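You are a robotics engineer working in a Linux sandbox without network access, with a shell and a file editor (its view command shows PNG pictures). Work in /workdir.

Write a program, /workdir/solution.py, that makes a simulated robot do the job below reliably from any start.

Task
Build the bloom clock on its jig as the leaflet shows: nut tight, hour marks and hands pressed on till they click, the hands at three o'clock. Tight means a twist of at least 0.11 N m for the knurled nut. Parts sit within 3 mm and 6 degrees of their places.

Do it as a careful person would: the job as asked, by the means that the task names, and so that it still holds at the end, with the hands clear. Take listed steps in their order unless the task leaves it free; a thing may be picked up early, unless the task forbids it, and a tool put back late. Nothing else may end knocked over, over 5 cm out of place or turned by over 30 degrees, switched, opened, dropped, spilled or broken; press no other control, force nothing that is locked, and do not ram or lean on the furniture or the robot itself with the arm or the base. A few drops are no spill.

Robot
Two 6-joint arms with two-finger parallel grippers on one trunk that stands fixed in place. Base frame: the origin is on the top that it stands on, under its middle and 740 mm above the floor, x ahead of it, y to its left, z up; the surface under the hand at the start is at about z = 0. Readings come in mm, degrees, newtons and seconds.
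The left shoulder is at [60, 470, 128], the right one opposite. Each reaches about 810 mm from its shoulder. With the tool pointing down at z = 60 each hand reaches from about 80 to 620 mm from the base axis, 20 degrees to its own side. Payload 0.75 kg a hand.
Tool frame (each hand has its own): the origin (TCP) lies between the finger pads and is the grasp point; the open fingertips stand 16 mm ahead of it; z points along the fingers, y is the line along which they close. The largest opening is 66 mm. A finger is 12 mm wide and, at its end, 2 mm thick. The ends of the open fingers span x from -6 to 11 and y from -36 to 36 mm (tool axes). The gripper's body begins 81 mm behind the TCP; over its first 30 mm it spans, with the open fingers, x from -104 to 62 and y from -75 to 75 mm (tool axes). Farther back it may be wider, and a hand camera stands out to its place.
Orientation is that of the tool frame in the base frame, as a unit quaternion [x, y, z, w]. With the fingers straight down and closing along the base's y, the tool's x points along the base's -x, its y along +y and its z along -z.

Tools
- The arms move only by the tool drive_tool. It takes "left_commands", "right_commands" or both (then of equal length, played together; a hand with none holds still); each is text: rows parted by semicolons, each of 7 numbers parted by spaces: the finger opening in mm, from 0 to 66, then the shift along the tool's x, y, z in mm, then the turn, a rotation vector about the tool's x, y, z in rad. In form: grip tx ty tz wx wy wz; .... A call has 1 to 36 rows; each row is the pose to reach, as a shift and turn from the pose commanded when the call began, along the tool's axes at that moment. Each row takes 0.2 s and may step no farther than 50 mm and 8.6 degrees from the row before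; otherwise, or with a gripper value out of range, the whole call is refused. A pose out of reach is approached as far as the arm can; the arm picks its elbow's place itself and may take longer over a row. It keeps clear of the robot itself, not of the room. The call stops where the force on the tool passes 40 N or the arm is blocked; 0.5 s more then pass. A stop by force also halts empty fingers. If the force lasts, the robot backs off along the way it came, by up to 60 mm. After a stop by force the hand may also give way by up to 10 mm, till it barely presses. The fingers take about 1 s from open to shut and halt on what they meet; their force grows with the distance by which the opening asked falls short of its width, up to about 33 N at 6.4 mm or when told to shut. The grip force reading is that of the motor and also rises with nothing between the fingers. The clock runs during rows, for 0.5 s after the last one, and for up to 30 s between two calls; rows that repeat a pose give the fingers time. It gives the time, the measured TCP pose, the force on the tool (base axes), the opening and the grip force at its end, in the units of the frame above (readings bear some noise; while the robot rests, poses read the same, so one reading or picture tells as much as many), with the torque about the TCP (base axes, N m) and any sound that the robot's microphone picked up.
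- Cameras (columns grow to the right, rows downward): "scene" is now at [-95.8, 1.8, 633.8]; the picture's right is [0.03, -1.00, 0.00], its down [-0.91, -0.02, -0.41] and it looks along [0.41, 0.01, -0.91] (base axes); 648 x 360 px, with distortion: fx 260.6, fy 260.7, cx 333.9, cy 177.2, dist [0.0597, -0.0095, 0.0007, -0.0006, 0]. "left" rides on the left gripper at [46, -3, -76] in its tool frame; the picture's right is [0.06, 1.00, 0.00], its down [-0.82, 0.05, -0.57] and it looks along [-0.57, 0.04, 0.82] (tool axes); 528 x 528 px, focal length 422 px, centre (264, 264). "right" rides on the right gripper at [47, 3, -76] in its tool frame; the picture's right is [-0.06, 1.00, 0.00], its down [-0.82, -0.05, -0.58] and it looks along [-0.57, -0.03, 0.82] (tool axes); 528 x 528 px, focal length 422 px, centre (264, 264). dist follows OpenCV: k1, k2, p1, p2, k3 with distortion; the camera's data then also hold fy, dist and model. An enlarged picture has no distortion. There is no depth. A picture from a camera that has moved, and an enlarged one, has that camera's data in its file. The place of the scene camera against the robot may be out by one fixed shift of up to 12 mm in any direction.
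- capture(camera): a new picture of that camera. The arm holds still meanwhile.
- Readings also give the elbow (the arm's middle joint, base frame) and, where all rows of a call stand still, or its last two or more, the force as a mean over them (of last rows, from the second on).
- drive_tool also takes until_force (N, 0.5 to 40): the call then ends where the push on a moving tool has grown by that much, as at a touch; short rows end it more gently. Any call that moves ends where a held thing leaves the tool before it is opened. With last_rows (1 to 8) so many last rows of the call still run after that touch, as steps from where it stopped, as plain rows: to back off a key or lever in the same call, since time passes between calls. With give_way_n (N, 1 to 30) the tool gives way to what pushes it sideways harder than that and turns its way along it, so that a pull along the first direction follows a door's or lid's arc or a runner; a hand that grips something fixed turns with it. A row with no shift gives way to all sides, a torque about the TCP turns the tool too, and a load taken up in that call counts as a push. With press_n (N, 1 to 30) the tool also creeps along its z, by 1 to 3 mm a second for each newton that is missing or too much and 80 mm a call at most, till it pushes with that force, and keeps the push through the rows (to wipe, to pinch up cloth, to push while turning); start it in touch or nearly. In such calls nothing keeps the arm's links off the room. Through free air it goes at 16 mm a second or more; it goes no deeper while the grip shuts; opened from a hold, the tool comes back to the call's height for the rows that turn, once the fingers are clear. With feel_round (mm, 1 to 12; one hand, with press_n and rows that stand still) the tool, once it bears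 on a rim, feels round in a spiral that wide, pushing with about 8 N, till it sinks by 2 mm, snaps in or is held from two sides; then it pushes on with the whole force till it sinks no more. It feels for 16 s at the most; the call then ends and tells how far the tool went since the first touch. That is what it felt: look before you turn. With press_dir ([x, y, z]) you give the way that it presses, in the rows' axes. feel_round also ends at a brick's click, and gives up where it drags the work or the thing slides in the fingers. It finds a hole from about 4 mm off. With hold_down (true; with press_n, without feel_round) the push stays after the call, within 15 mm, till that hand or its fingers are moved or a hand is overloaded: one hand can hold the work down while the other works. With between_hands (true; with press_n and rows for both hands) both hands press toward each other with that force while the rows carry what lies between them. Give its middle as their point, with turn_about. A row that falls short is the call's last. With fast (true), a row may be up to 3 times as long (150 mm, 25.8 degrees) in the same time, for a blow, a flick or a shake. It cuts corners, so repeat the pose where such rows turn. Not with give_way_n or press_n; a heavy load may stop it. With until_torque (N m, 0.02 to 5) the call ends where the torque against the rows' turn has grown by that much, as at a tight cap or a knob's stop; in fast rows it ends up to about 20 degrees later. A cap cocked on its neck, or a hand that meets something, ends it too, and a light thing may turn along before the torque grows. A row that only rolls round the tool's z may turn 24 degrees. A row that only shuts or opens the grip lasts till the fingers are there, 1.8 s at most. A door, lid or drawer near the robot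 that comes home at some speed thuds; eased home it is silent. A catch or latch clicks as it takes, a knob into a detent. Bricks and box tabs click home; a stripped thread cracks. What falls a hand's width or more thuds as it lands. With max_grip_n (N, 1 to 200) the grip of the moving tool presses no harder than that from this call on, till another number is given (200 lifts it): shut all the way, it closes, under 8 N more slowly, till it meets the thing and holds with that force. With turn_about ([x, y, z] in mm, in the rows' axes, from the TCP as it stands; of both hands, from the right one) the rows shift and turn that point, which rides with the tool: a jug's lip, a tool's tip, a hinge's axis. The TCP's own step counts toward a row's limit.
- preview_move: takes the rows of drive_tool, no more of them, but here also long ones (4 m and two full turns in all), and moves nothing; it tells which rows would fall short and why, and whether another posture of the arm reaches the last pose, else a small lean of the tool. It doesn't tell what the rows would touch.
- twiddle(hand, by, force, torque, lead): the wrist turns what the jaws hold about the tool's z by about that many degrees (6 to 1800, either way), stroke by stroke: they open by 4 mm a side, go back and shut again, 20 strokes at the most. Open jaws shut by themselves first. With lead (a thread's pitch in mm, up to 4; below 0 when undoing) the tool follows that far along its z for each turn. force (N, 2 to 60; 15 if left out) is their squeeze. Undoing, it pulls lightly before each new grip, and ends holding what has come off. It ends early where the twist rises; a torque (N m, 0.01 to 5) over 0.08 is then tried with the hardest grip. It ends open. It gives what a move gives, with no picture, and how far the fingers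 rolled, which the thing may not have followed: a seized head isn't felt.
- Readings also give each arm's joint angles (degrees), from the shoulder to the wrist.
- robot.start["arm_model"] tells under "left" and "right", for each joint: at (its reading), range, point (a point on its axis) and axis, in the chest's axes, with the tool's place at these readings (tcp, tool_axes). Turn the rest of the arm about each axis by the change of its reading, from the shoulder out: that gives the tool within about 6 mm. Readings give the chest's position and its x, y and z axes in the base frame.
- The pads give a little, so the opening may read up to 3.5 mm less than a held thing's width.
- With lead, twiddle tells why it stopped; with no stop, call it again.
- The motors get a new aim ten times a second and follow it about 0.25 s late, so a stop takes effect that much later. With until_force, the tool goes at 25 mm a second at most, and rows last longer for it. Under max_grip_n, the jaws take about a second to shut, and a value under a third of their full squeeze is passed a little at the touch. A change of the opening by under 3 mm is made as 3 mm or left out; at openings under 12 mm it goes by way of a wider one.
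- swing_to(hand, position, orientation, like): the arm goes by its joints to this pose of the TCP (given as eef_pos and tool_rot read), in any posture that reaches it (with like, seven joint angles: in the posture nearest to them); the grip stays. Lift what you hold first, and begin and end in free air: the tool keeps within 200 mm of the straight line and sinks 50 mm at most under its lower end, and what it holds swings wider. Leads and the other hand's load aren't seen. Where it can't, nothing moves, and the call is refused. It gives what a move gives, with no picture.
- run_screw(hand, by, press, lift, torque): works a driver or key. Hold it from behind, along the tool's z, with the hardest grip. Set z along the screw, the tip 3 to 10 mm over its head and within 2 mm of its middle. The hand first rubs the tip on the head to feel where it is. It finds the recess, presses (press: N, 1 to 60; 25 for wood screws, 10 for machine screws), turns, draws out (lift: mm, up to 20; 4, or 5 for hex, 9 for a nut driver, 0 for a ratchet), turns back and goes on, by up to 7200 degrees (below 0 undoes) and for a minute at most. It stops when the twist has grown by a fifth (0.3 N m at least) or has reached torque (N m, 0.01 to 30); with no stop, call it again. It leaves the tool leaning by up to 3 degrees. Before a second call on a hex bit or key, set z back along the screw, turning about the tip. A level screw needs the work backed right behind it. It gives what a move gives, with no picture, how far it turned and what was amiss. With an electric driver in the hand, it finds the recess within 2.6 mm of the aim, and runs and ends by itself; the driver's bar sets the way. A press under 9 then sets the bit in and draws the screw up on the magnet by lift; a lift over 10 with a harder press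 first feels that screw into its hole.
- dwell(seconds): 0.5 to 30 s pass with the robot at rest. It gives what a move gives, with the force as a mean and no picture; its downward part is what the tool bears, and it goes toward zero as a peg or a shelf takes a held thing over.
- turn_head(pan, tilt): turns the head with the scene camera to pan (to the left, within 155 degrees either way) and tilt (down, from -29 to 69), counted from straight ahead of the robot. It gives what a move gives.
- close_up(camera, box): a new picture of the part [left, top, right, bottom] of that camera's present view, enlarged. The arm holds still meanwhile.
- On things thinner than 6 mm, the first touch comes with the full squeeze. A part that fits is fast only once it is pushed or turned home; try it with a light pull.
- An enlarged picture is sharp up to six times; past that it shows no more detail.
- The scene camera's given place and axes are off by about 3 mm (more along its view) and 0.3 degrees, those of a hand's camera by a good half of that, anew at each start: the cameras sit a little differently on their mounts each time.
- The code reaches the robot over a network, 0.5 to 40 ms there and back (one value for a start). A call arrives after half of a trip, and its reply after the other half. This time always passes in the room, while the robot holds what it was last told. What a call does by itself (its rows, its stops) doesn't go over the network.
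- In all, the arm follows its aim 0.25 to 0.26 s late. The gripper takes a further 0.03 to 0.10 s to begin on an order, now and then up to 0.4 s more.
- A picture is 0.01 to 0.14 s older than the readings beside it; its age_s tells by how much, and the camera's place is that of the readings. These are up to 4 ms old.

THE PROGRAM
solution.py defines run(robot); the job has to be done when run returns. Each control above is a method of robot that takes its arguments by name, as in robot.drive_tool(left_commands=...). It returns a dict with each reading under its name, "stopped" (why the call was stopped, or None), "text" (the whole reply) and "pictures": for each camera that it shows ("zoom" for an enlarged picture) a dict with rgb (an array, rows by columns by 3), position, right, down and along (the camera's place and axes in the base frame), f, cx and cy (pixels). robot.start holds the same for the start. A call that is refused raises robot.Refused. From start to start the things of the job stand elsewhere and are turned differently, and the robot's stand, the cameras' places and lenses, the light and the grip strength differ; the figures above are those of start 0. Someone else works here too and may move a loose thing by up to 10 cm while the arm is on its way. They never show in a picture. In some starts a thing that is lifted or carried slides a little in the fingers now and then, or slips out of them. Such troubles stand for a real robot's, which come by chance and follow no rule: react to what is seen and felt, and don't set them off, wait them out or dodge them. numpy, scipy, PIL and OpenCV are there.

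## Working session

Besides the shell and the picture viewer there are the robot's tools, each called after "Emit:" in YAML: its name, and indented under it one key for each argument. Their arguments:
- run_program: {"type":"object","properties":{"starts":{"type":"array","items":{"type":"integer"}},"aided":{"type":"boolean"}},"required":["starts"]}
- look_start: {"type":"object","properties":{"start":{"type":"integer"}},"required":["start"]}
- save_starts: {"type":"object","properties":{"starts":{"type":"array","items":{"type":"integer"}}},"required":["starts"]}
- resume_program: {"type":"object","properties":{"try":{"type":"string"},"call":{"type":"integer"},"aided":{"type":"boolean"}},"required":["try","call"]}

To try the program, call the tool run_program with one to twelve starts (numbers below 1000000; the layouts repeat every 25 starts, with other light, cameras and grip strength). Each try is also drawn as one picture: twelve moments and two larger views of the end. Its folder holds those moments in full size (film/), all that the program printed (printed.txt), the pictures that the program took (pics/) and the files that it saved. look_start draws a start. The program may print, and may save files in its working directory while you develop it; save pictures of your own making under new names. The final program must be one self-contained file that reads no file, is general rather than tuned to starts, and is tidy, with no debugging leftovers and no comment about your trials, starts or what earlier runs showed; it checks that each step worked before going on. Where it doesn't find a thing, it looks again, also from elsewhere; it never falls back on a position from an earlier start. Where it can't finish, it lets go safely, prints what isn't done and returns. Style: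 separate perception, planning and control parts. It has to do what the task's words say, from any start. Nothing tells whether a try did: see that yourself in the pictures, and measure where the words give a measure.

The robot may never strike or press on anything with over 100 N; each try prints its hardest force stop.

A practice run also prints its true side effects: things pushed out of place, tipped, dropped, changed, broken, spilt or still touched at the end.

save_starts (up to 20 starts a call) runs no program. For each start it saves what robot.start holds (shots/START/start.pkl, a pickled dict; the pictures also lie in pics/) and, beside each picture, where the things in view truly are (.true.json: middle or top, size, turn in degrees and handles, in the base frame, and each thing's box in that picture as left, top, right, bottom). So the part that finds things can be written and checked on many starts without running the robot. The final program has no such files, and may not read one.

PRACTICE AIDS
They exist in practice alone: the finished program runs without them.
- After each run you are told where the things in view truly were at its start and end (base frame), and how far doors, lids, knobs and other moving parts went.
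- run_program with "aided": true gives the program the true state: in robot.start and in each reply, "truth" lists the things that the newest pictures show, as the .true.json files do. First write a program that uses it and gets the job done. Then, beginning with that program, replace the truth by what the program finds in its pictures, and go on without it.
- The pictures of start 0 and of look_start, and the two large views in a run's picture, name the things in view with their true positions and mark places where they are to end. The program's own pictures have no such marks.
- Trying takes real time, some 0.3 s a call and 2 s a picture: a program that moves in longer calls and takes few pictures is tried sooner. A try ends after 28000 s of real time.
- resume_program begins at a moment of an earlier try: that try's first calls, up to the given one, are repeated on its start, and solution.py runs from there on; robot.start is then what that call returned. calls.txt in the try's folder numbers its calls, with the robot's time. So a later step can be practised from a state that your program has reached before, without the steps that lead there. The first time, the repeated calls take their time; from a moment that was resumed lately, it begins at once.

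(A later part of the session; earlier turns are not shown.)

```bash
cd /workdir; python3 tmp/ff.py | grep -c None;  python3 tmp/ff.py | wc -l; sed -n 1,700p solution.py
```

```text
0
53
"""Builds the bloom clock on its jig.

Lengths are in mm, angles in degrees, forces in N. Poses are 4 x 4 matrices in the base frame.
The parts of this file: dimensions, geometry, perception, calibration, planning, control, the job.
"""
from collections import namedtuple
from contextlib import suppress
from functools import lru_cache, partial
from heapq import heapify, heappop, heappush
from itertools import cycle, islice, product

import cv2
import numpy as np
from scipy.optimize import least_squares
from scipy.spatial import ConvexHull
from scipy.spatial.transform import Rotation
# ======================================================================================
# Dimensions of the robot and of the kit
# ======================================================================================

SHOULDER = {"left": np.array([60.0, 470.0, 128.0]), "right": np.array([60.0, -470.0, 128.0])}
JOINT_SENSE = {"left": np.array([-1, 1, 1, -1, 1, -1]), "right": np.ones(6)}
UPPER_ARM = np.array([59.55, 0.0, 300.0])
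FOREARM = 300.0
WRIST_TO_TCP = 200.0
# The ranges in which the joints are used; the elbow and the wrist always stay bent.
JOINT_LOW = np.array([-120, -90, 38, -110, 20, -172])
JOINT_HIGH = np.array([150, 66, 168, 110, 120, 172])
# The back of the right elbow has to stay on this side of the wall.
ELBOW_LEAST_Y = -542.0
WIDE_OPEN = 66.0
CAMERA_PLACE = {"left": np.array([46.44, -2.77, -76.1]), "right": np.array([46.44, 2.77, -76.1])}
FINGERTIP_Z = 16.0
FINGERTIPS, FINGER_CORNER = np.array([3.45, 0.0, FINGERTIP_Z]), np.array([-1.4, 0.0, FINGERTIP_Z])
# Sections of a finger: height over its end, least and most x, inner and outer y beyond half the opening.
FINGER = np.array([[0, -1.6, 8.5, -0.2, 1.2], [70, -28, 27, 7, 30], [92, -20, 20, 7, 30]])
# The rest of a hand as boxes in its tool frame: rail, camera, bracket, wrist.
HAND_BOXES = [((-42, -78, -105), (30, 78, -74)), ((20, -14, -102), (62, 14, -74)),
              ((-106, -31, -148), (-30, 31, -92)), ((-45, -33, -235), (35, 33, -100))]
LINK_RADIUS = 40.0

# The part of the table on which the kit may lie.
BENCH_LOW, BENCH_HIGH = np.array([-10.0, -660.0]), np.array([680.0, 350.0])
LEAFLET_HALF_WIDTH, LEAFLET_HEIGHT, LEAFLET_LEAN = 215.0, 270.0, 33.0
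BOARD_HALF, BOARD_TOP = (57.0, 92.5), 12.0
BOARD_POST = np.array([0.0, -74.5, 0.0])

# The jig's frame lies on the table under its middle, with x toward twelve o'clock.
JIG_RADIUS, JIG_TOP = 95.0, 12.0
JIG_SCREWS = np.array([[0, 62.1, 13.0], [0, -62.1, 13.0]])
POST_CIRCLE, POST_RADIUS, POST_TOP = 84.0, 5.0, 58.8
# The jig is screwed to the bench. In its frame: the wall, and the next work place with the corner of its leaflet.
WALL_Y, NEIGHBOUR_Y, NEIGHBOUR_LEAFLET = -541.0, 400.0, np.array([165.0, 455.0, 0.0])
NEST_OUTER, NEST_INNER, NEST_GAP, NEST_FLOOR, NEST_TOP = 33.9, 28.75, 14.2, 40.0, 48.5

FACE_RADIUS = 90.0
FACE_THICKNESS = 6.0
FACE_REST_RADIUS, FACE_REST_TOP = 48.0, 45.0
# The face's frame lies in its painted side, with x toward twelve o'clock.
HOUR_HOLES = np.array([[74 * np.cos(hour * np.pi / 6), -74 * np.sin(hour * np.pi / 6), 0] for hour in range(12)])
RING_RADII = {"large mark": (4.4, 6.0), "small mark": (2.9, 4.5)}
HOUR_SIZE = ["small mark" if hour % 3 else "large mark" for hour in range(12)]

# How pink the painting is near the rim, every half hour from twelve on, as on the leaflet.
PINKNESS = np.array([0, 0, 1, 1, 1, 1, 1, 8, 3, 3, 7, 9, 7, 0, 1, 0, 2, 4, 6, 3, 0, 1, 0, 0])

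# A part's frame lies in the middle of its foot, with z up its axis; a clock hand points along x.
Part = namedtuple("Part", "kind frame")
# The round pieces of each part, as (radius, height) of their edges from the foot up.
PIECES = {
    "small mark": [[(1.7, 0), (2.7, 1), (2.7, 5)], [(6.5, 5), (6.5, 12.8), (5.3, 14)]],
    "large mark": [[(3.2, 0), (4.2, 1), (4.2, 5)], [(9.5, 5), (9.5, 12.8), (8.3, 14)]],
    "washer": [[(12.7, 0), (13, 0.3), (13, 2.7), (12.7, 3)]],
    "nut": [[(10.5, 0), (11, 0.5), (11, 8.5), (10.5, 9)]],
    "hour hand": [[(6.97, 0), (6.97, 7.55), (6.53, 8)]],
    "minute hand": [[(6.97, 0), (6.97, 7.55), (6.53, 8)]],
    "movement": [[(4, 16), (4, 32.7), (3, 34.7)], [(2.5, 34.7), (2.5, 42.6), (1.9, 43.3)], [(1.5, 43.3), (1.5, 49.3), (0.9, 50)]],
}
BORE = {"washer": 4.45, "nut": 4.33, "hour hand": 2.69, "minute hand": 1.67}
NUT_COUNTERSINK = 5.39  # on its underside
BLADE_LENGTH = {"hour hand": 47.0, "minute hand": 66.0}
BLADE_HALF_WIDTH = {"hour hand": 5.45, "minute hand": 4.0}
KIT = {"movement": 1, "washer": 1, "nut": 1, "mark": 12, "hand": 2}
MARKS = ("small mark", "large mark")
ROUND = (*MARKS, "washer", "nut")
PRESSED = (*MARKS, *BLADE_LENGTH)
# Where a part is gripped: its width there, the height of that piece's middle, how far down the fingertips
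# may reach, and the squeeze.
Grip = namedtuple("Grip", "width middle lowest squeeze")
GRIPS = {"small mark": Grip(13, 9.5, 6.8, 200), "large mark": Grip(19, 9.5, 6.8, 200), "washer": Grip(26, 1.5, 0.7, 6),
         "nut": Grip(22, 4.5, 2.2, 200), "hour hand": Grip(14, 4, 2.6, 200), "minute hand": Grip(14, 4, 2.6, 200),
         "movement": Grip(8, 25, 20, 200)}
CASE_HALF, CASE_TOP = 28.0, 16.0
CASE_BOX = np.array([(-CASE_HALF, -CASE_HALF, 0), (CASE_HALF, CASE_HALF, CASE_TOP)])
MARK_PIN = 5.0
# The heights over its seat at which a part meets something that it has to slip into or onto, and how true it must be there.
GATES = {"small mark": [(5.0, 0.35)], "large mark": [(5.0, 0.35)], "movement": [(8.5, 0.35)], "washer": [(34.0, 1.0), (18.7, 0.4)],
         "nut": [(25.0, 1.0), (9.7, 0.4)], "hour hand": [(15.0, 0.6), (8.3, 0.3)], "minute hand": [(7.0, 0.3)]}
# How high over its seat a part comes to rest before it is pressed or screwed on.
LOOSE_HEIGHT = {"small mark": 1.0, "large mark": 1.0, "movement": 0.0, "washer": 0.0, "nut": 6.1, "hour hand": 1.0, "minute hand": 1.0}
# The heights of the seats over the movement's foot.
SEAT_HEIGHT = {"washer": 16.0, "nut": 25.0, "hour hand": 35.0, "minute hand": 43.3}
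FACE_HEIGHT = NEST_FLOOR + 25.0
NUT_TWIST, THREAD_PITCH = 0.22, 1.0
WASHER_REST = 21.0

# ======================================================================================
# Geometry and arm kinematics
# ======================================================================================

UP = np.array([0.0, 0.0, 1.0])
TOOL_DOWN = np.diag([-1.0, 1.0, -1.0])


class Trouble(Exception):
    """A step did not work out."""


class NoWay(Trouble):
    """No way was found by which an arm can get somewhere."""


class Stopped(Trouble):
    """An arm was stopped on its way."""


def rot_x(degrees):
    c, s = np.cos(np.radians(degrees)), np.sin(np.radians(degrees))
    return np.array([[1, 0, 0], [0, c, -s], [0, s, c]])


def rot_y(degrees):
    c, s = np.cos(np.radians(degrees)), np.sin(np.radians(degrees))
    return np.array([[c, 0, s], [0, 1, 0], [-s, 0, c]])


def rot_z(degrees):
    c, s = np.cos(np.radians(degrees)), np.sin(np.radians(degrees))
    return np.array([[c, -s, 0], [s, c, 0], [0, 0, 1]])


def pose(position=(0, 0, 0), rotation=None):
    matrix = np.eye(4)
    matrix[:3, 3] = position
    if rotation is not None:
        matrix[:3, :3] = rotation
    return matrix


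def inverse(frame):
    return pose(-frame[:3, 3] @ frame[:3, :3], frame[:3, :3].T)


def apply(frame, points):
    return np.asarray(points, float) @ frame[:3, :3].T + frame[:3, 3]


def shifted(frame, shift):
    return pose(frame[:3, 3] + shift, frame[:3, :3])


def nudge(vector):
    """The pose given by three shifts and a rotation vector in degrees."""
    return pose(vector[:3], cv2.Rodrigues(np.radians(np.asarray(vector[3:], float)))[0])


def turn_vector(rotation):
    return np.degrees(Rotation.from_matrix(rotation).as_rotvec())


def turn_size(frame):
    """By how many degrees a frame is turned."""
    return np.linalg.norm(turn_vector(frame[:3, :3]))


def unit(vector):
    return vector / np.maximum(np.linalg.norm(vector, axis=-1, keepdims=True), 1e-9)


def wrap(degrees, period=360.0):
    return (degrees + period / 2) % period - period / 2


def heading(vector):
    return np.degrees(np.arctan2(vector[1], vector[0]))


def angle_between(a, b):
    return np.degrees(np.arccos(np.clip(unit(np.asarray(a, float)) @ unit(np.asarray(b, float)), -1, 1)))


def swing_onto(a, b):
    """The least rotation that takes direction a to direction b."""
    return nudge(np.r_[0, 0, 0, unit(np.cross(a, b)) * angle_between(a, b)])[:3, :3]


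def flat_distance(a, b):
    return float(np.hypot(a[0] - b[0], a[1] - b[1]))


def circle(radius, height=0.0, count=48):
    angles = np.arange(count) * 2 * np.pi / count
    return np.c_[radius * np.cos(angles), radius * np.sin(angles), np.full(count, height)]


def box_corners(low, high):
    return np.array(list(product(*zip(low, high))), float)


def height_of(kind):
    return PIECES[kind][-1][-1][1]


def middle_of(part):
    return apply(part.frame, GRIPS[part.kind].middle * UP)


def tilt_of(frame):
    return angle_between(frame[:3, 2], UP)


def levelled(part):
    """A round part's frame, turned about its axis so that its y is level; other parts stay as they are."""
    if part.kind not in ROUND:
        return part
    return Part(part.kind, pose(part.frame[:3, 3], rot_z(heading(part.frame[:3, 2])) @ rot_y(tilt_of(part.frame))))


def family(kind):
    return kind.split()[-1]


def same_part(one, other):
    return family(one.kind) == family(other.kind) and flat_distance(middle_of(one), middle_of(other)) < 8


def off_the_hour(part, seat):
    """By how many degrees a clock hand points past the way that its seat does; a round part never does."""
    return abs(wrap(heading(part.frame[:3, 0]) - heading(seat[:3, 0]))) if part.kind in BLADE_LENGTH else 0.0


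def backed(tool, distance):
    return tool @ pose([0, 0, -distance])


def blend(start, end, share):
    """The pose that lies this share of the straight way from start to end."""
    turn = turn_vector(start[:3, :3].T @ end[:3, :3])
    return shifted(start @ nudge(np.r_[0, 0, 0, turn * share]), (end[:3, 3] - start[:3, 3]) * share)


def arm_chain(base, joints):
    """Elbow, wrist and tool pose for six joint angles; an arm's base is the fixed frame at its shoulder."""
    waist = base[:3, :3] @ rot_z(joints[0])
    elbow = base[:3, 3] + waist @ rot_y(joints[1]) @ UPPER_ARM
    forearm = waist @ rot_y(joints[1] + joints[2])
    wrist = elbow + FOREARM * forearm[:, 2]
    tool = forearm @ rot_z(joints[3]) @ rot_y(joints[4]) @ rot_z(joints[5])
    return elbow, wrist, pose(wrist + WRIST_TO_TCP * tool[:, 2], tool)


def tool_pose(base, joints):
    return arm_chain(base, joints)[2]


def joints_for(base, tool):
    """The joint angles, elbow up and wrist bent down, that reach a tool pose; None if it is too far away."""
    tool = inverse(base) @ tool
    wrist = tool[:3, 3] - WRIST_TO_TCP * tool[:3, 2]
    upper, span = np.linalg.norm(UPPER_ARM), np.linalg.norm(wrist)
    if not abs(upper - FOREARM) < span < upper + FOREARM:
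        return None
    crank = np.degrees(np.arctan2(UPPER_ARM[0], UPPER_ARM[2]))
    at_shoulder = np.degrees(np.arccos((upper ** 2 + span ** 2 - FOREARM ** 2) / (2 * upper * span)))
    at_elbow = np.degrees(np.arccos((upper ** 2 + FOREARM ** 2 - span ** 2) / (2 * upper * FOREARM)))
    arm = [heading(wrist), angle_between(wrist, UP) - at_shoulder - crank, 180 - at_elbow + crank]
    hand = (rot_z(arm[0]) @ rot_y(arm[1] + arm[2])).T @ tool[:3, :3]
    return np.array(arm + [heading(hand[:, 2]), angle_between(hand[:, 2], UP), heading([-hand[2, 0], hand[2, 1]])])


def joint_axes(base, joints):
    """A point on each joint's axis, and each axis."""
    elbow, wrist, tool = arm_chain(base, joints)
    waist = base[:3, :3] @ rot_z(joints[0])
    forearm = waist @ rot_y(joints[1] + joints[2]) @ rot_z(joints[3])
    points = np.array([base[:3, 3], base[:3, 3], elbow, wrist, wrist, wrist])
    return points, np.array([waist[:, 2], waist[:, 1], waist[:, 1], forearm[:, 2], forearm[:, 1], tool[:3, 2]])


def joint_torques(base, joints, point, force):
    """What a force at a point of the hand does to each joint, in N m."""
    points, axes = joint_axes(base, joints)
    return (np.cross(point - points, force) * axes).sum(1) / 1000


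def levers(base, joints):
    """How far, in metres, the weight of the forearm and hand lies from each joint, as that joint feels it."""
    elbow, wrist, tool = arm_chain(base, joints)
    at_hand = joint_torques(base, joints, wrist + 100 * tool[:3, 2], -UP)
    return at_hand + joint_torques(base, joints, (elbow + wrist) / 2, -UP) * [0, 1, 1, 0, 0, 0]


def tool_turn(yaw, pitch=0.0):
    """Fingers down, the camera looking toward a heading; a pitch over 0 raises the camera's side."""
    return rot_z(yaw) @ TOOL_DOWN @ rot_y(pitch)

# ======================================================================================
# Perception: pictures
# ======================================================================================

def stated_frame(picture):
    """The camera pose that comes with a picture."""
    axes = np.c_[picture["right"], picture["down"], picture["along"]]
    return pose(picture["position"], Rotation.from_matrix(axes).as_matrix())


class View:
    """A picture together with the pose of its camera."""

    def __init__(self, picture, frame):
        self.rgb = np.asarray(picture["rgb"], np.float32)
        self.size = np.array(self.rgb.shape[1::-1])
        self.focal = np.array([picture["f"], picture.get("fy", picture["f"])], float)
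        self.centre = np.array([picture["cx"], picture["cy"]], float)
        self.lens = picture.get("dist")
        self.stated = stated_frame(picture)
        self.frame = frame
        self.covers = []
        self.channels = {}

    @property
    def eye(self):
        return self.frame[:3, 3]

    def depth(self, points):
        return (np.asarray(points, float) - self.eye) @ self.frame[:3, 2]

    def scale(self, point):
        """Pixels per mm at a point."""
        return self.focal[0] / max(self.depth(point), 1.0)

    def project(self, points):
        local = (np.asarray(points, float) - self.eye) @ self.frame[:3, :3]
        flat = local[..., :2] / np.maximum(local[..., 2:], 1.0)
        if self.lens is not None:
            square = np.minimum((flat ** 2).sum(-1, keepdims=True), 4.0)
            flat = flat * (1 + self.lens[0] * square + self.lens[1] * square ** 2)
        return flat * self.focal + self.centre

    def shows(self, pixels, margin=0.0):
        return np.all((pixels > margin) & (pixels < self.size - margin), axis=-1)

    def cover(self, corners):
        """Notes a convex body that is in the way, such as a finger."""
        self.covers.append(ConvexHull(corners).equations)

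    def hidden(self, points):
        result = np.zeros(len(points), bool)
        for planes in self.covers:
            rates = (points - self.eye) @ planes[:, :3].T
            cuts = -(planes @ np.r_[self.eye, 1]) / np.where(rates == 0, 1e-9, rates)
            result |= np.where(rates < 0, cuts, 0).max(1) < np.where(rates < 0, 1, cuts).min(1)
< truncated lines 365-393 >
... self.project(apply(frame, np.stack([x, y, 0 * x], -1))), cv2.BORDER_CONSTANT)

    def paint_over(self, corners, colour, spare):
        """Blots out a convex body, and so many pixels round it."""
        hull = cv2.convexHull(self.project(corners).astype(np.int32))
        cv2.fillConvexPoly(self.rgb, hull, colour)
        cv2.polylines(self.rgb, [hull], True, colour, 2 * spare + 1)
        self.channels = {}

    def channel(self, *weights):
        """A weighted sum of red, green and blue."""
        if weights not in self.channels:
            self.channels[weights] = self.rgb @ np.array(weights, np.float32)
        return self.channels[weights]


def finger_covers(opening, margin=0.5):
    """The corners of both fingers in the tool frame, a little enlarged."""
    corners = np.concatenate([box_corners((least - margin, inner - margin, FINGERTIP_Z - height + margin),
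                                          (most + margin, outer + margin, FINGERTIP_Z - height + margin))
                              for height, least, most, inner, outer in FINGER[:2]]) + [0, opening / 2, 0]
    return [corners, corners * [1, -1, 1]]


def peak(scores):
    """Where an array is highest, counted from its middle to a part of a cell, and how high."""
    row, column = np.unravel_index(np.argmax(scores), scores.shape)
    place = np.array([row, column], float)
    for axis, line, index in ((0, scores[:, column], row), (1, scores[row], column)):
        if 0 < index < len(line) - 1:
            before, at, after = line[index - 1:index + 2]
            place[axis] += 0.5 * (before - after) / min(before - 2 * at + after, -1e-9)
    return place - (np.array(scores.shape) - 1) / 2, float(scores[row, column])


def brightness(view):
    return view.channel(0.33, 0.34, 0.33)


def darkness(view):
    return view.channel(-0.33, -0.34, -0.33)


def woodness(view):
    return view.channel(1, 0, -1.1)


def goldness(view):
    return view.channel(0, 1, -1.55)


def redness(view):
    return view.channel(1, -1.6, 0)


def tealness(view):
    return view.channel(-1.3, 0.7, 0.3)


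def yellow_share(view):
    """Near 0 on the table, about 0.5 on wood and over 0.7 on gold."""
    return 1 - (view.rgb[..., 2] + 2) / (view.rgb[..., 0] + 2)


def table_colour(rgb):
    """The colour of what is grey in a picture that is mostly table."""
    pixels = np.asarray(rgb, np.float32)[::4, ::4].reshape(-1, 3)
    pixels = pixels[pixels.min(1) > 0.6 * np.percentile(pixels[pixels > 0], 70)]
    return np.median(pixels[pixels.min(1) > 0.72 * pixels.max(1)], 0)


def ring_kernel(inner, outer, surround, per_mm):
    """Responds to a ring that is brighter than the band round it."""
    steps = np.arange(-int((outer + surround + 1) * per_mm), int((outer + surround + 1) * per_mm) + 1) / per_mm
    radius = np.hypot(*np.meshgrid(steps, steps))

    def band(low, high):
        weight = np.clip((radius - low) * per_mm + 0.5, 0, 1) * np.clip((high - radius) * per_mm + 0.5, 0, 1)
        return weight / weight.sum()

    return (band(inner, outer) - band(outer, outer + surround)).astype(np.float32)


def box_kernel(half, surround, turn, per_mm, front_only=False):
    """Responds to a turned rectangle that is brighter than the band round it, or than that before and beside it."""
    reach = int((np.hypot(*half) + 1.5 * surround) * per_mm)
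    x, y = np.meshgrid(*[np.arange(-reach, reach + 1) / per_mm] * 2, indexing="ij")
    along, across, _ = np.moveaxis(np.stack([x, y, 0 * x], -1) @ rot_z(turn), -1, 0)
    outside = np.maximum(np.abs(along) - half[0], np.abs(across) - half[1])
    inner, outer = (np.clip((edge - outside) * per_mm + 0.5, 0, 1) for edge in (0, surround))
    band = (outer - inner) * ((along < half[0]) | (not front_only))
    return (inner / inner.sum() - band / band.sum()).astype(np.float32)


def overhead(views, low, high, per_mm):
    """Joins pictures from one place into one that looks straight down on the table, whose grey is made 100."""
    eye, size = views[0].eye, ((np.asarray(high) - low) * per_mm).astype(int)
    picture = {"position": eye, "right": [0, -1, 0], "down": [-1, 0, 0], "along": -UP, "f": per_mm * eye[2],
               "cx": (high[1] - eye[1]) * per_mm, "cy": (high[0] - eye[0]) * per_mm, "rgb": np.zeros((*size, 3))}
    joined = View(picture, stated_frame(picture))

    def to_pixels(view):
        lens = [[view.focal[0], 0, view.centre[0] - 0.5], [0, view.focal[1], view.centre[1] - 0.5], [0, 0, 1]]
        return lens @ view.frame[:3, :3].T

    for view in views:
        warp, shape = to_pixels(joined) @ np.linalg.inv(to_pixels(view)), tuple(size[::-1].tolist())
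        inside = cv2.warpPerspective(np.pad(np.ones(view.size[::-1] - 8, np.uint8), 4), warp, shape, flags=cv2.INTER_NEAREST)
        joined.rgb[inside > 0] = cv2.warpPerspective(view.rgb, warp, shape)[inside > 0]
    joined.rgb *= 100 / table_colour(joined.rgb)
    return joined


# ======================================================================================
# Perception: fitting outlines to edges
# ======================================================================================
# An outline is a function of a view and a frame. It lists pairs of an image and of the edges to be seen in it.
# An edge is a point and a direction in that frame. A one-channel image is brighter on an edge's left.

LEAST_STEP, GRAIN_STEP = 4.0, 8.5
# Where an outline lies best, the share of its edges in sight that are met there, and how many are in sight.
Fit = namedtuple("Fit", "frame share count")


def evidence(fit):
    return (fit.share - 0.45) * fit.count


def polygon_edges(corners, step, closed=True):
    """Edges at even steps along a polygon."""
    corners = np.asarray(corners, float)
    if closed:
        corners = np.r_[corners, corners[:1]]
    sides = np.diff(corners, axis=0)
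    lengths = np.linalg.norm(sides, axis=1)
    ends, count = np.cumsum(lengths), max(3, int(lengths.sum() / step))
    places = (np.arange(count) + 0.5) * ends[-1] / count
    side = np.searchsorted(ends, places)
    return np.stack([corners[side + 1] - unit(sides[side]) * (ends[side] - places)[:, None], unit(sides[side])], 1)


def circle_edges(radius, height, count):
    return np.stack([circle(radius, height, count), circle(1.0, 0.0, count) @ rot_z(-90)], 1)


def silhouette_edges(view, frame, corners, step, behind=()):
    """The edges that bound a convex body in a picture, but for those within the outline of other bodies."""
    pixels = view.project(apply(frame, corners)).astype(np.float32)
    edges = polygon_edges(corners[cv2.convexHull(pixels, clockwise=True, returnPoints=False).ravel()], step)
    for body in behind:
        edges = edges[~view.overlaps(apply(frame, edges[:, 0]), apply(frame, body))]
    return edges


def edges_in_sight(view, frame, edges):
    """Those edges that can be seen, with their pixels and their normals in the picture."""
    points = apply(frame, edges[:, 0])
    pixels = view.project(points)
    along = unit(view.project(points + 0.01 * edges[:, 1] @ frame[:3, :3].T) - pixels)
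    shown = view.shows(pixels, 3) & ~view.hidden(points)
    return edges[shown], pixels[shown], (along[:, ::-1] * [-1, 1])[shown]


def step_across(before, after):
    return np.linalg.norm(before - after, axis=2) if before.ndim == 3 else before - after


def search_outline(view, outline, frame, reach, grain=0.6):
    """Shifts a frame across the line of sight to where most of its outline meets a step."""
    scale, steps = view.scale(frame[:3, 3]), np.arange(-int(reach / grain), int(reach / grain) + 1) * grain
    shifts = np.stack(np.meshgrid(steps, steps, indexing="ij"), -1).reshape(-1, 1, 2) * scale
    heights = []
    for image, edges in outline(view, frame):
        _, pixels, normals = edges_in_sight(view, frame, edges)
        if len(pixels):
            heights.append(step_across(*(view.sample(image, pixels + shifts + side * grain * scale * normals) for side in (-1, 1))))
    if not heights:
        return Fit(frame, 0.0, 0)
    heights = np.concatenate(heights, 1)
    place, share = peak(np.tanh(heights / 16).mean(1).reshape(len(steps), -1))
    pixel = view.project(frame[:3, 3]) + place * grain * scale
    return Fit(pose(view.eye + view.ray(pixel) * np.linalg.norm(frame[:3, 3] - view.eye), frame[:3, :3]), share, heights.shape[1])


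def sharpest_steps(view, image, pixels, normals, span):
    """Looks across edges, this many pixels either way, for the sharpest step: gives its pixel and its height."""
    steps = np.arange(-14, 15) * span / 12
    lines = pixels[:, None] + steps[:, None] * normals[:, None]
    along = (normals[:, ::-1] * [1, -1])[:, None]
    profiles = np.mean([view.sample(image, lines + aside * along) for aside in (-2, -1, 0, 1, 2)], 0)
    falls = step_across(profiles[:, :-3] + profiles[:, 1:-2], profiles[:, 2:-1] + profiles[:, 3:])
    middles = (steps[:-3] + steps[3:]) / 2
    best = 1 + np.argmax((falls * (1 - 0.4 * (middles / span) ** 2))[:, 1:-1], axis=1)
    before, at, after = (falls[np.arange(len(best)), best + side] for side in (-1, 0, 1))
    fine = np.clip(0.5 * (before - after) / np.minimum(before - 2 * at + after, -1e-9), -1, 1)
    return pixels + (middles[best] + fine * span / 12)[:, None] * normals, at


def fit_outline(views, outline, frame, spreads, reaches=(1.2, 0.6, 0.3)):
    """Moves a thing's frame till its outline lies on the edges in the pictures.

    The spreads tell how far it may shift along each axis of the base frame, and turn about each of its own.
    """
    free, spreads = np.flatnonzero(spreads), np.asarray(spreads, float)
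    expected, change = frame, np.zeros(6)

    def changed(values):
        change[free] = values
        return pose(expected[:3, 3] + change[:3], expected[:3, :3] @ nudge(change)[:3, :3])

    for reach in reaches:
        seen, steps = [], []
        for view in views:
            scale = view.scale(frame[:3, 3])
            for image, edges in outline(view, frame):
                edges, pixels, normals = edges_in_sight(view, frame, edges)
                if len(edges):
                    found, heights = sharpest_steps(view, image, pixels, normals, max(reach * scale, 3.0))
                    clear = heights > LEAST_STEP
                    seen.append((view, edges[clear, 0], found[clear], normals[clear] / max(reach * scale / 5, 0.5)))
                    steps.extend(heights)
        if sum(len(points) for _, points, _, _ in seen) < 10:
            return Fit(frame, 0.0, 0)

        def misses(values):
            moved = changed(values)
            across = np.concatenate([((view.project(apply(moved, points)) - found) * weights).sum(1)
                                     for view, points, found, weights in seen])
            return np.r_[np.sign(across) * np.sqrt(np.log1p(across ** 2)), 1.5 * values / spreads[free]]

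        fit = least_squares(misses, change[free], method="lm", max_nfev=12 * (len(free) + 1))
        frame = changed(fit.x)
    met = (np.abs(fit.fun[:-len(free)]) < 1.6).sum() * (np.median(steps) > GRAIN_STEP)
    return Fit(frame, float(met / len(steps)), len(steps))

# ======================================================================================
# Perception: the painted face
# ======================================================================================

def ring_image(view):
    return view.channel(0, 1.25, -1)


def search_face(view, guess, reach, variants):
    """Tries variants of a guessed pose, each shifted within reach; gives that at which most hour rings show."""
    per_mm, margin = 1.5, int(reach * 1.5)
    flat = view.flatten(ring_image(view), guess, reach + 100, per_mm)
    answers = {}
    for size, radii in RING_RADII.items():
        answer = np.arcsinh(np.maximum(cv2.filter2D(flat, -1, ring_kernel(*radii, 1.3, per_mm)), -5) / 10)
        answers[size] = cv2.GaussianBlur(cv2.dilate(answer, np.ones((3, 3))), (0, 0), 1.0)
    eye, best = apply(inverse(guess), view.eye), (-np.inf,)
    for variant in variants:
        rays = apply(inverse(guess) @ variant, HOUR_HOLES) - eye
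        cells = np.round(per_mm * np.clip(eye - rays * eye[2] / rays[:, 2:], -99, 99)[:, :2]).astype(int) + len(flat) // 2
        total = sum(answers[size][row - margin:row + margin + 1, column - margin:column + margin + 1]
                    for size, (row, column) in zip(HOUR_SIZE, cells))
        place, score = peak(total)
        if score > best[0]:
            best = (score, shifted(variant, guess[:3, :2] @ place / per_mm))
    return best[1]


def face_variants(view, guess, turns, tilts=(0,), scales=(1,)):
    """A guessed pose turned about its axis, tilted toward the camera, and moved along the line of sight."""
    sight = guess[:3, 3] - view.eye
    across = unit(np.cross(sight, UP))
    return [pose(view.eye + scale * sight, nudge(np.r_[0, 0, 0, tilt * across])[:3, :3] @ guess[:3, :3] @ rot_z(turn))
            for turn in turns for tilt in tilts for scale in scales]


def find_rings(view, face, hours, reach):
    """Pixels and strengths of the hour rings, each within reach of where the face's pose puts it."""
    image, pixels, strengths = ring_image(view), [], []
    per_mm = 4.0
    if view.scale(face[:3, 3]) > 1.5 * per_mm:
        per_mm = view.scale(face[:3, 3]) / 1.4
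    for hour in hours:
        kernel = ring_kernel(*RING_RADII[HOUR_SIZE[hour]], 1.3, per_mm)
        hole = face @ pose(HOUR_HOLES[hour])
        patch = view.flatten(image, hole, len(kernel) // 2 / per_mm + reach, per_mm)
        place, strength = peak(cv2.matchTemplate(patch, kernel, cv2.TM_CCORR))
        pixels.append(view.project(apply(hole, [*place / per_mm, 0])))
        rim = apply(hole, circle(RING_RADII[HOUR_SIZE[hour]][1] + 0.5, 0, 8) + [*place / per_mm, 0])
        strengths.append(strength if view.shows(view.project(rim), 2).all() and not view.hidden(rim).any() else 0.0)
    return np.array(pixels), np.array(strengths)


def fit_face(view, face, least=6, reaches=(5, 2, 1)):
    """The face's pose from its hour rings, given a guess within a few mm; None if too few show."""
    hours = np.arange(12)
    for reach in reaches:
        pixels, strengths = find_rings(view, face, hours, reach)
        clear = strengths > max(10.0, 0.55 * np.sort(strengths)[-4])
        if clear.sum() < least:
            return None
        scale = view.scale(face[:3, 3])

        def misses(change):
            return (view.project(apply(face @ nudge(change), HOUR_HOLES[clear])) - pixels[clear]).ravel() / scale

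        fit = least_squares(misses, np.zeros(6), loss="cauchy", f_scale=0.08 * reach ** 1.5)
        face = face @ nudge(fit.x)
    return face if (np.hypot(*fit.fun.reshape(-1, 2).T) < 0.3).sum() >= least else None


def locate_hole(view, face, hour):
    """Where an hour's hole is: the likeliest point on the line of sight to its ring."""
    (pixel,), (strength,) = find_rings(view, face, [hour], 4)
    if strength < 10:
```

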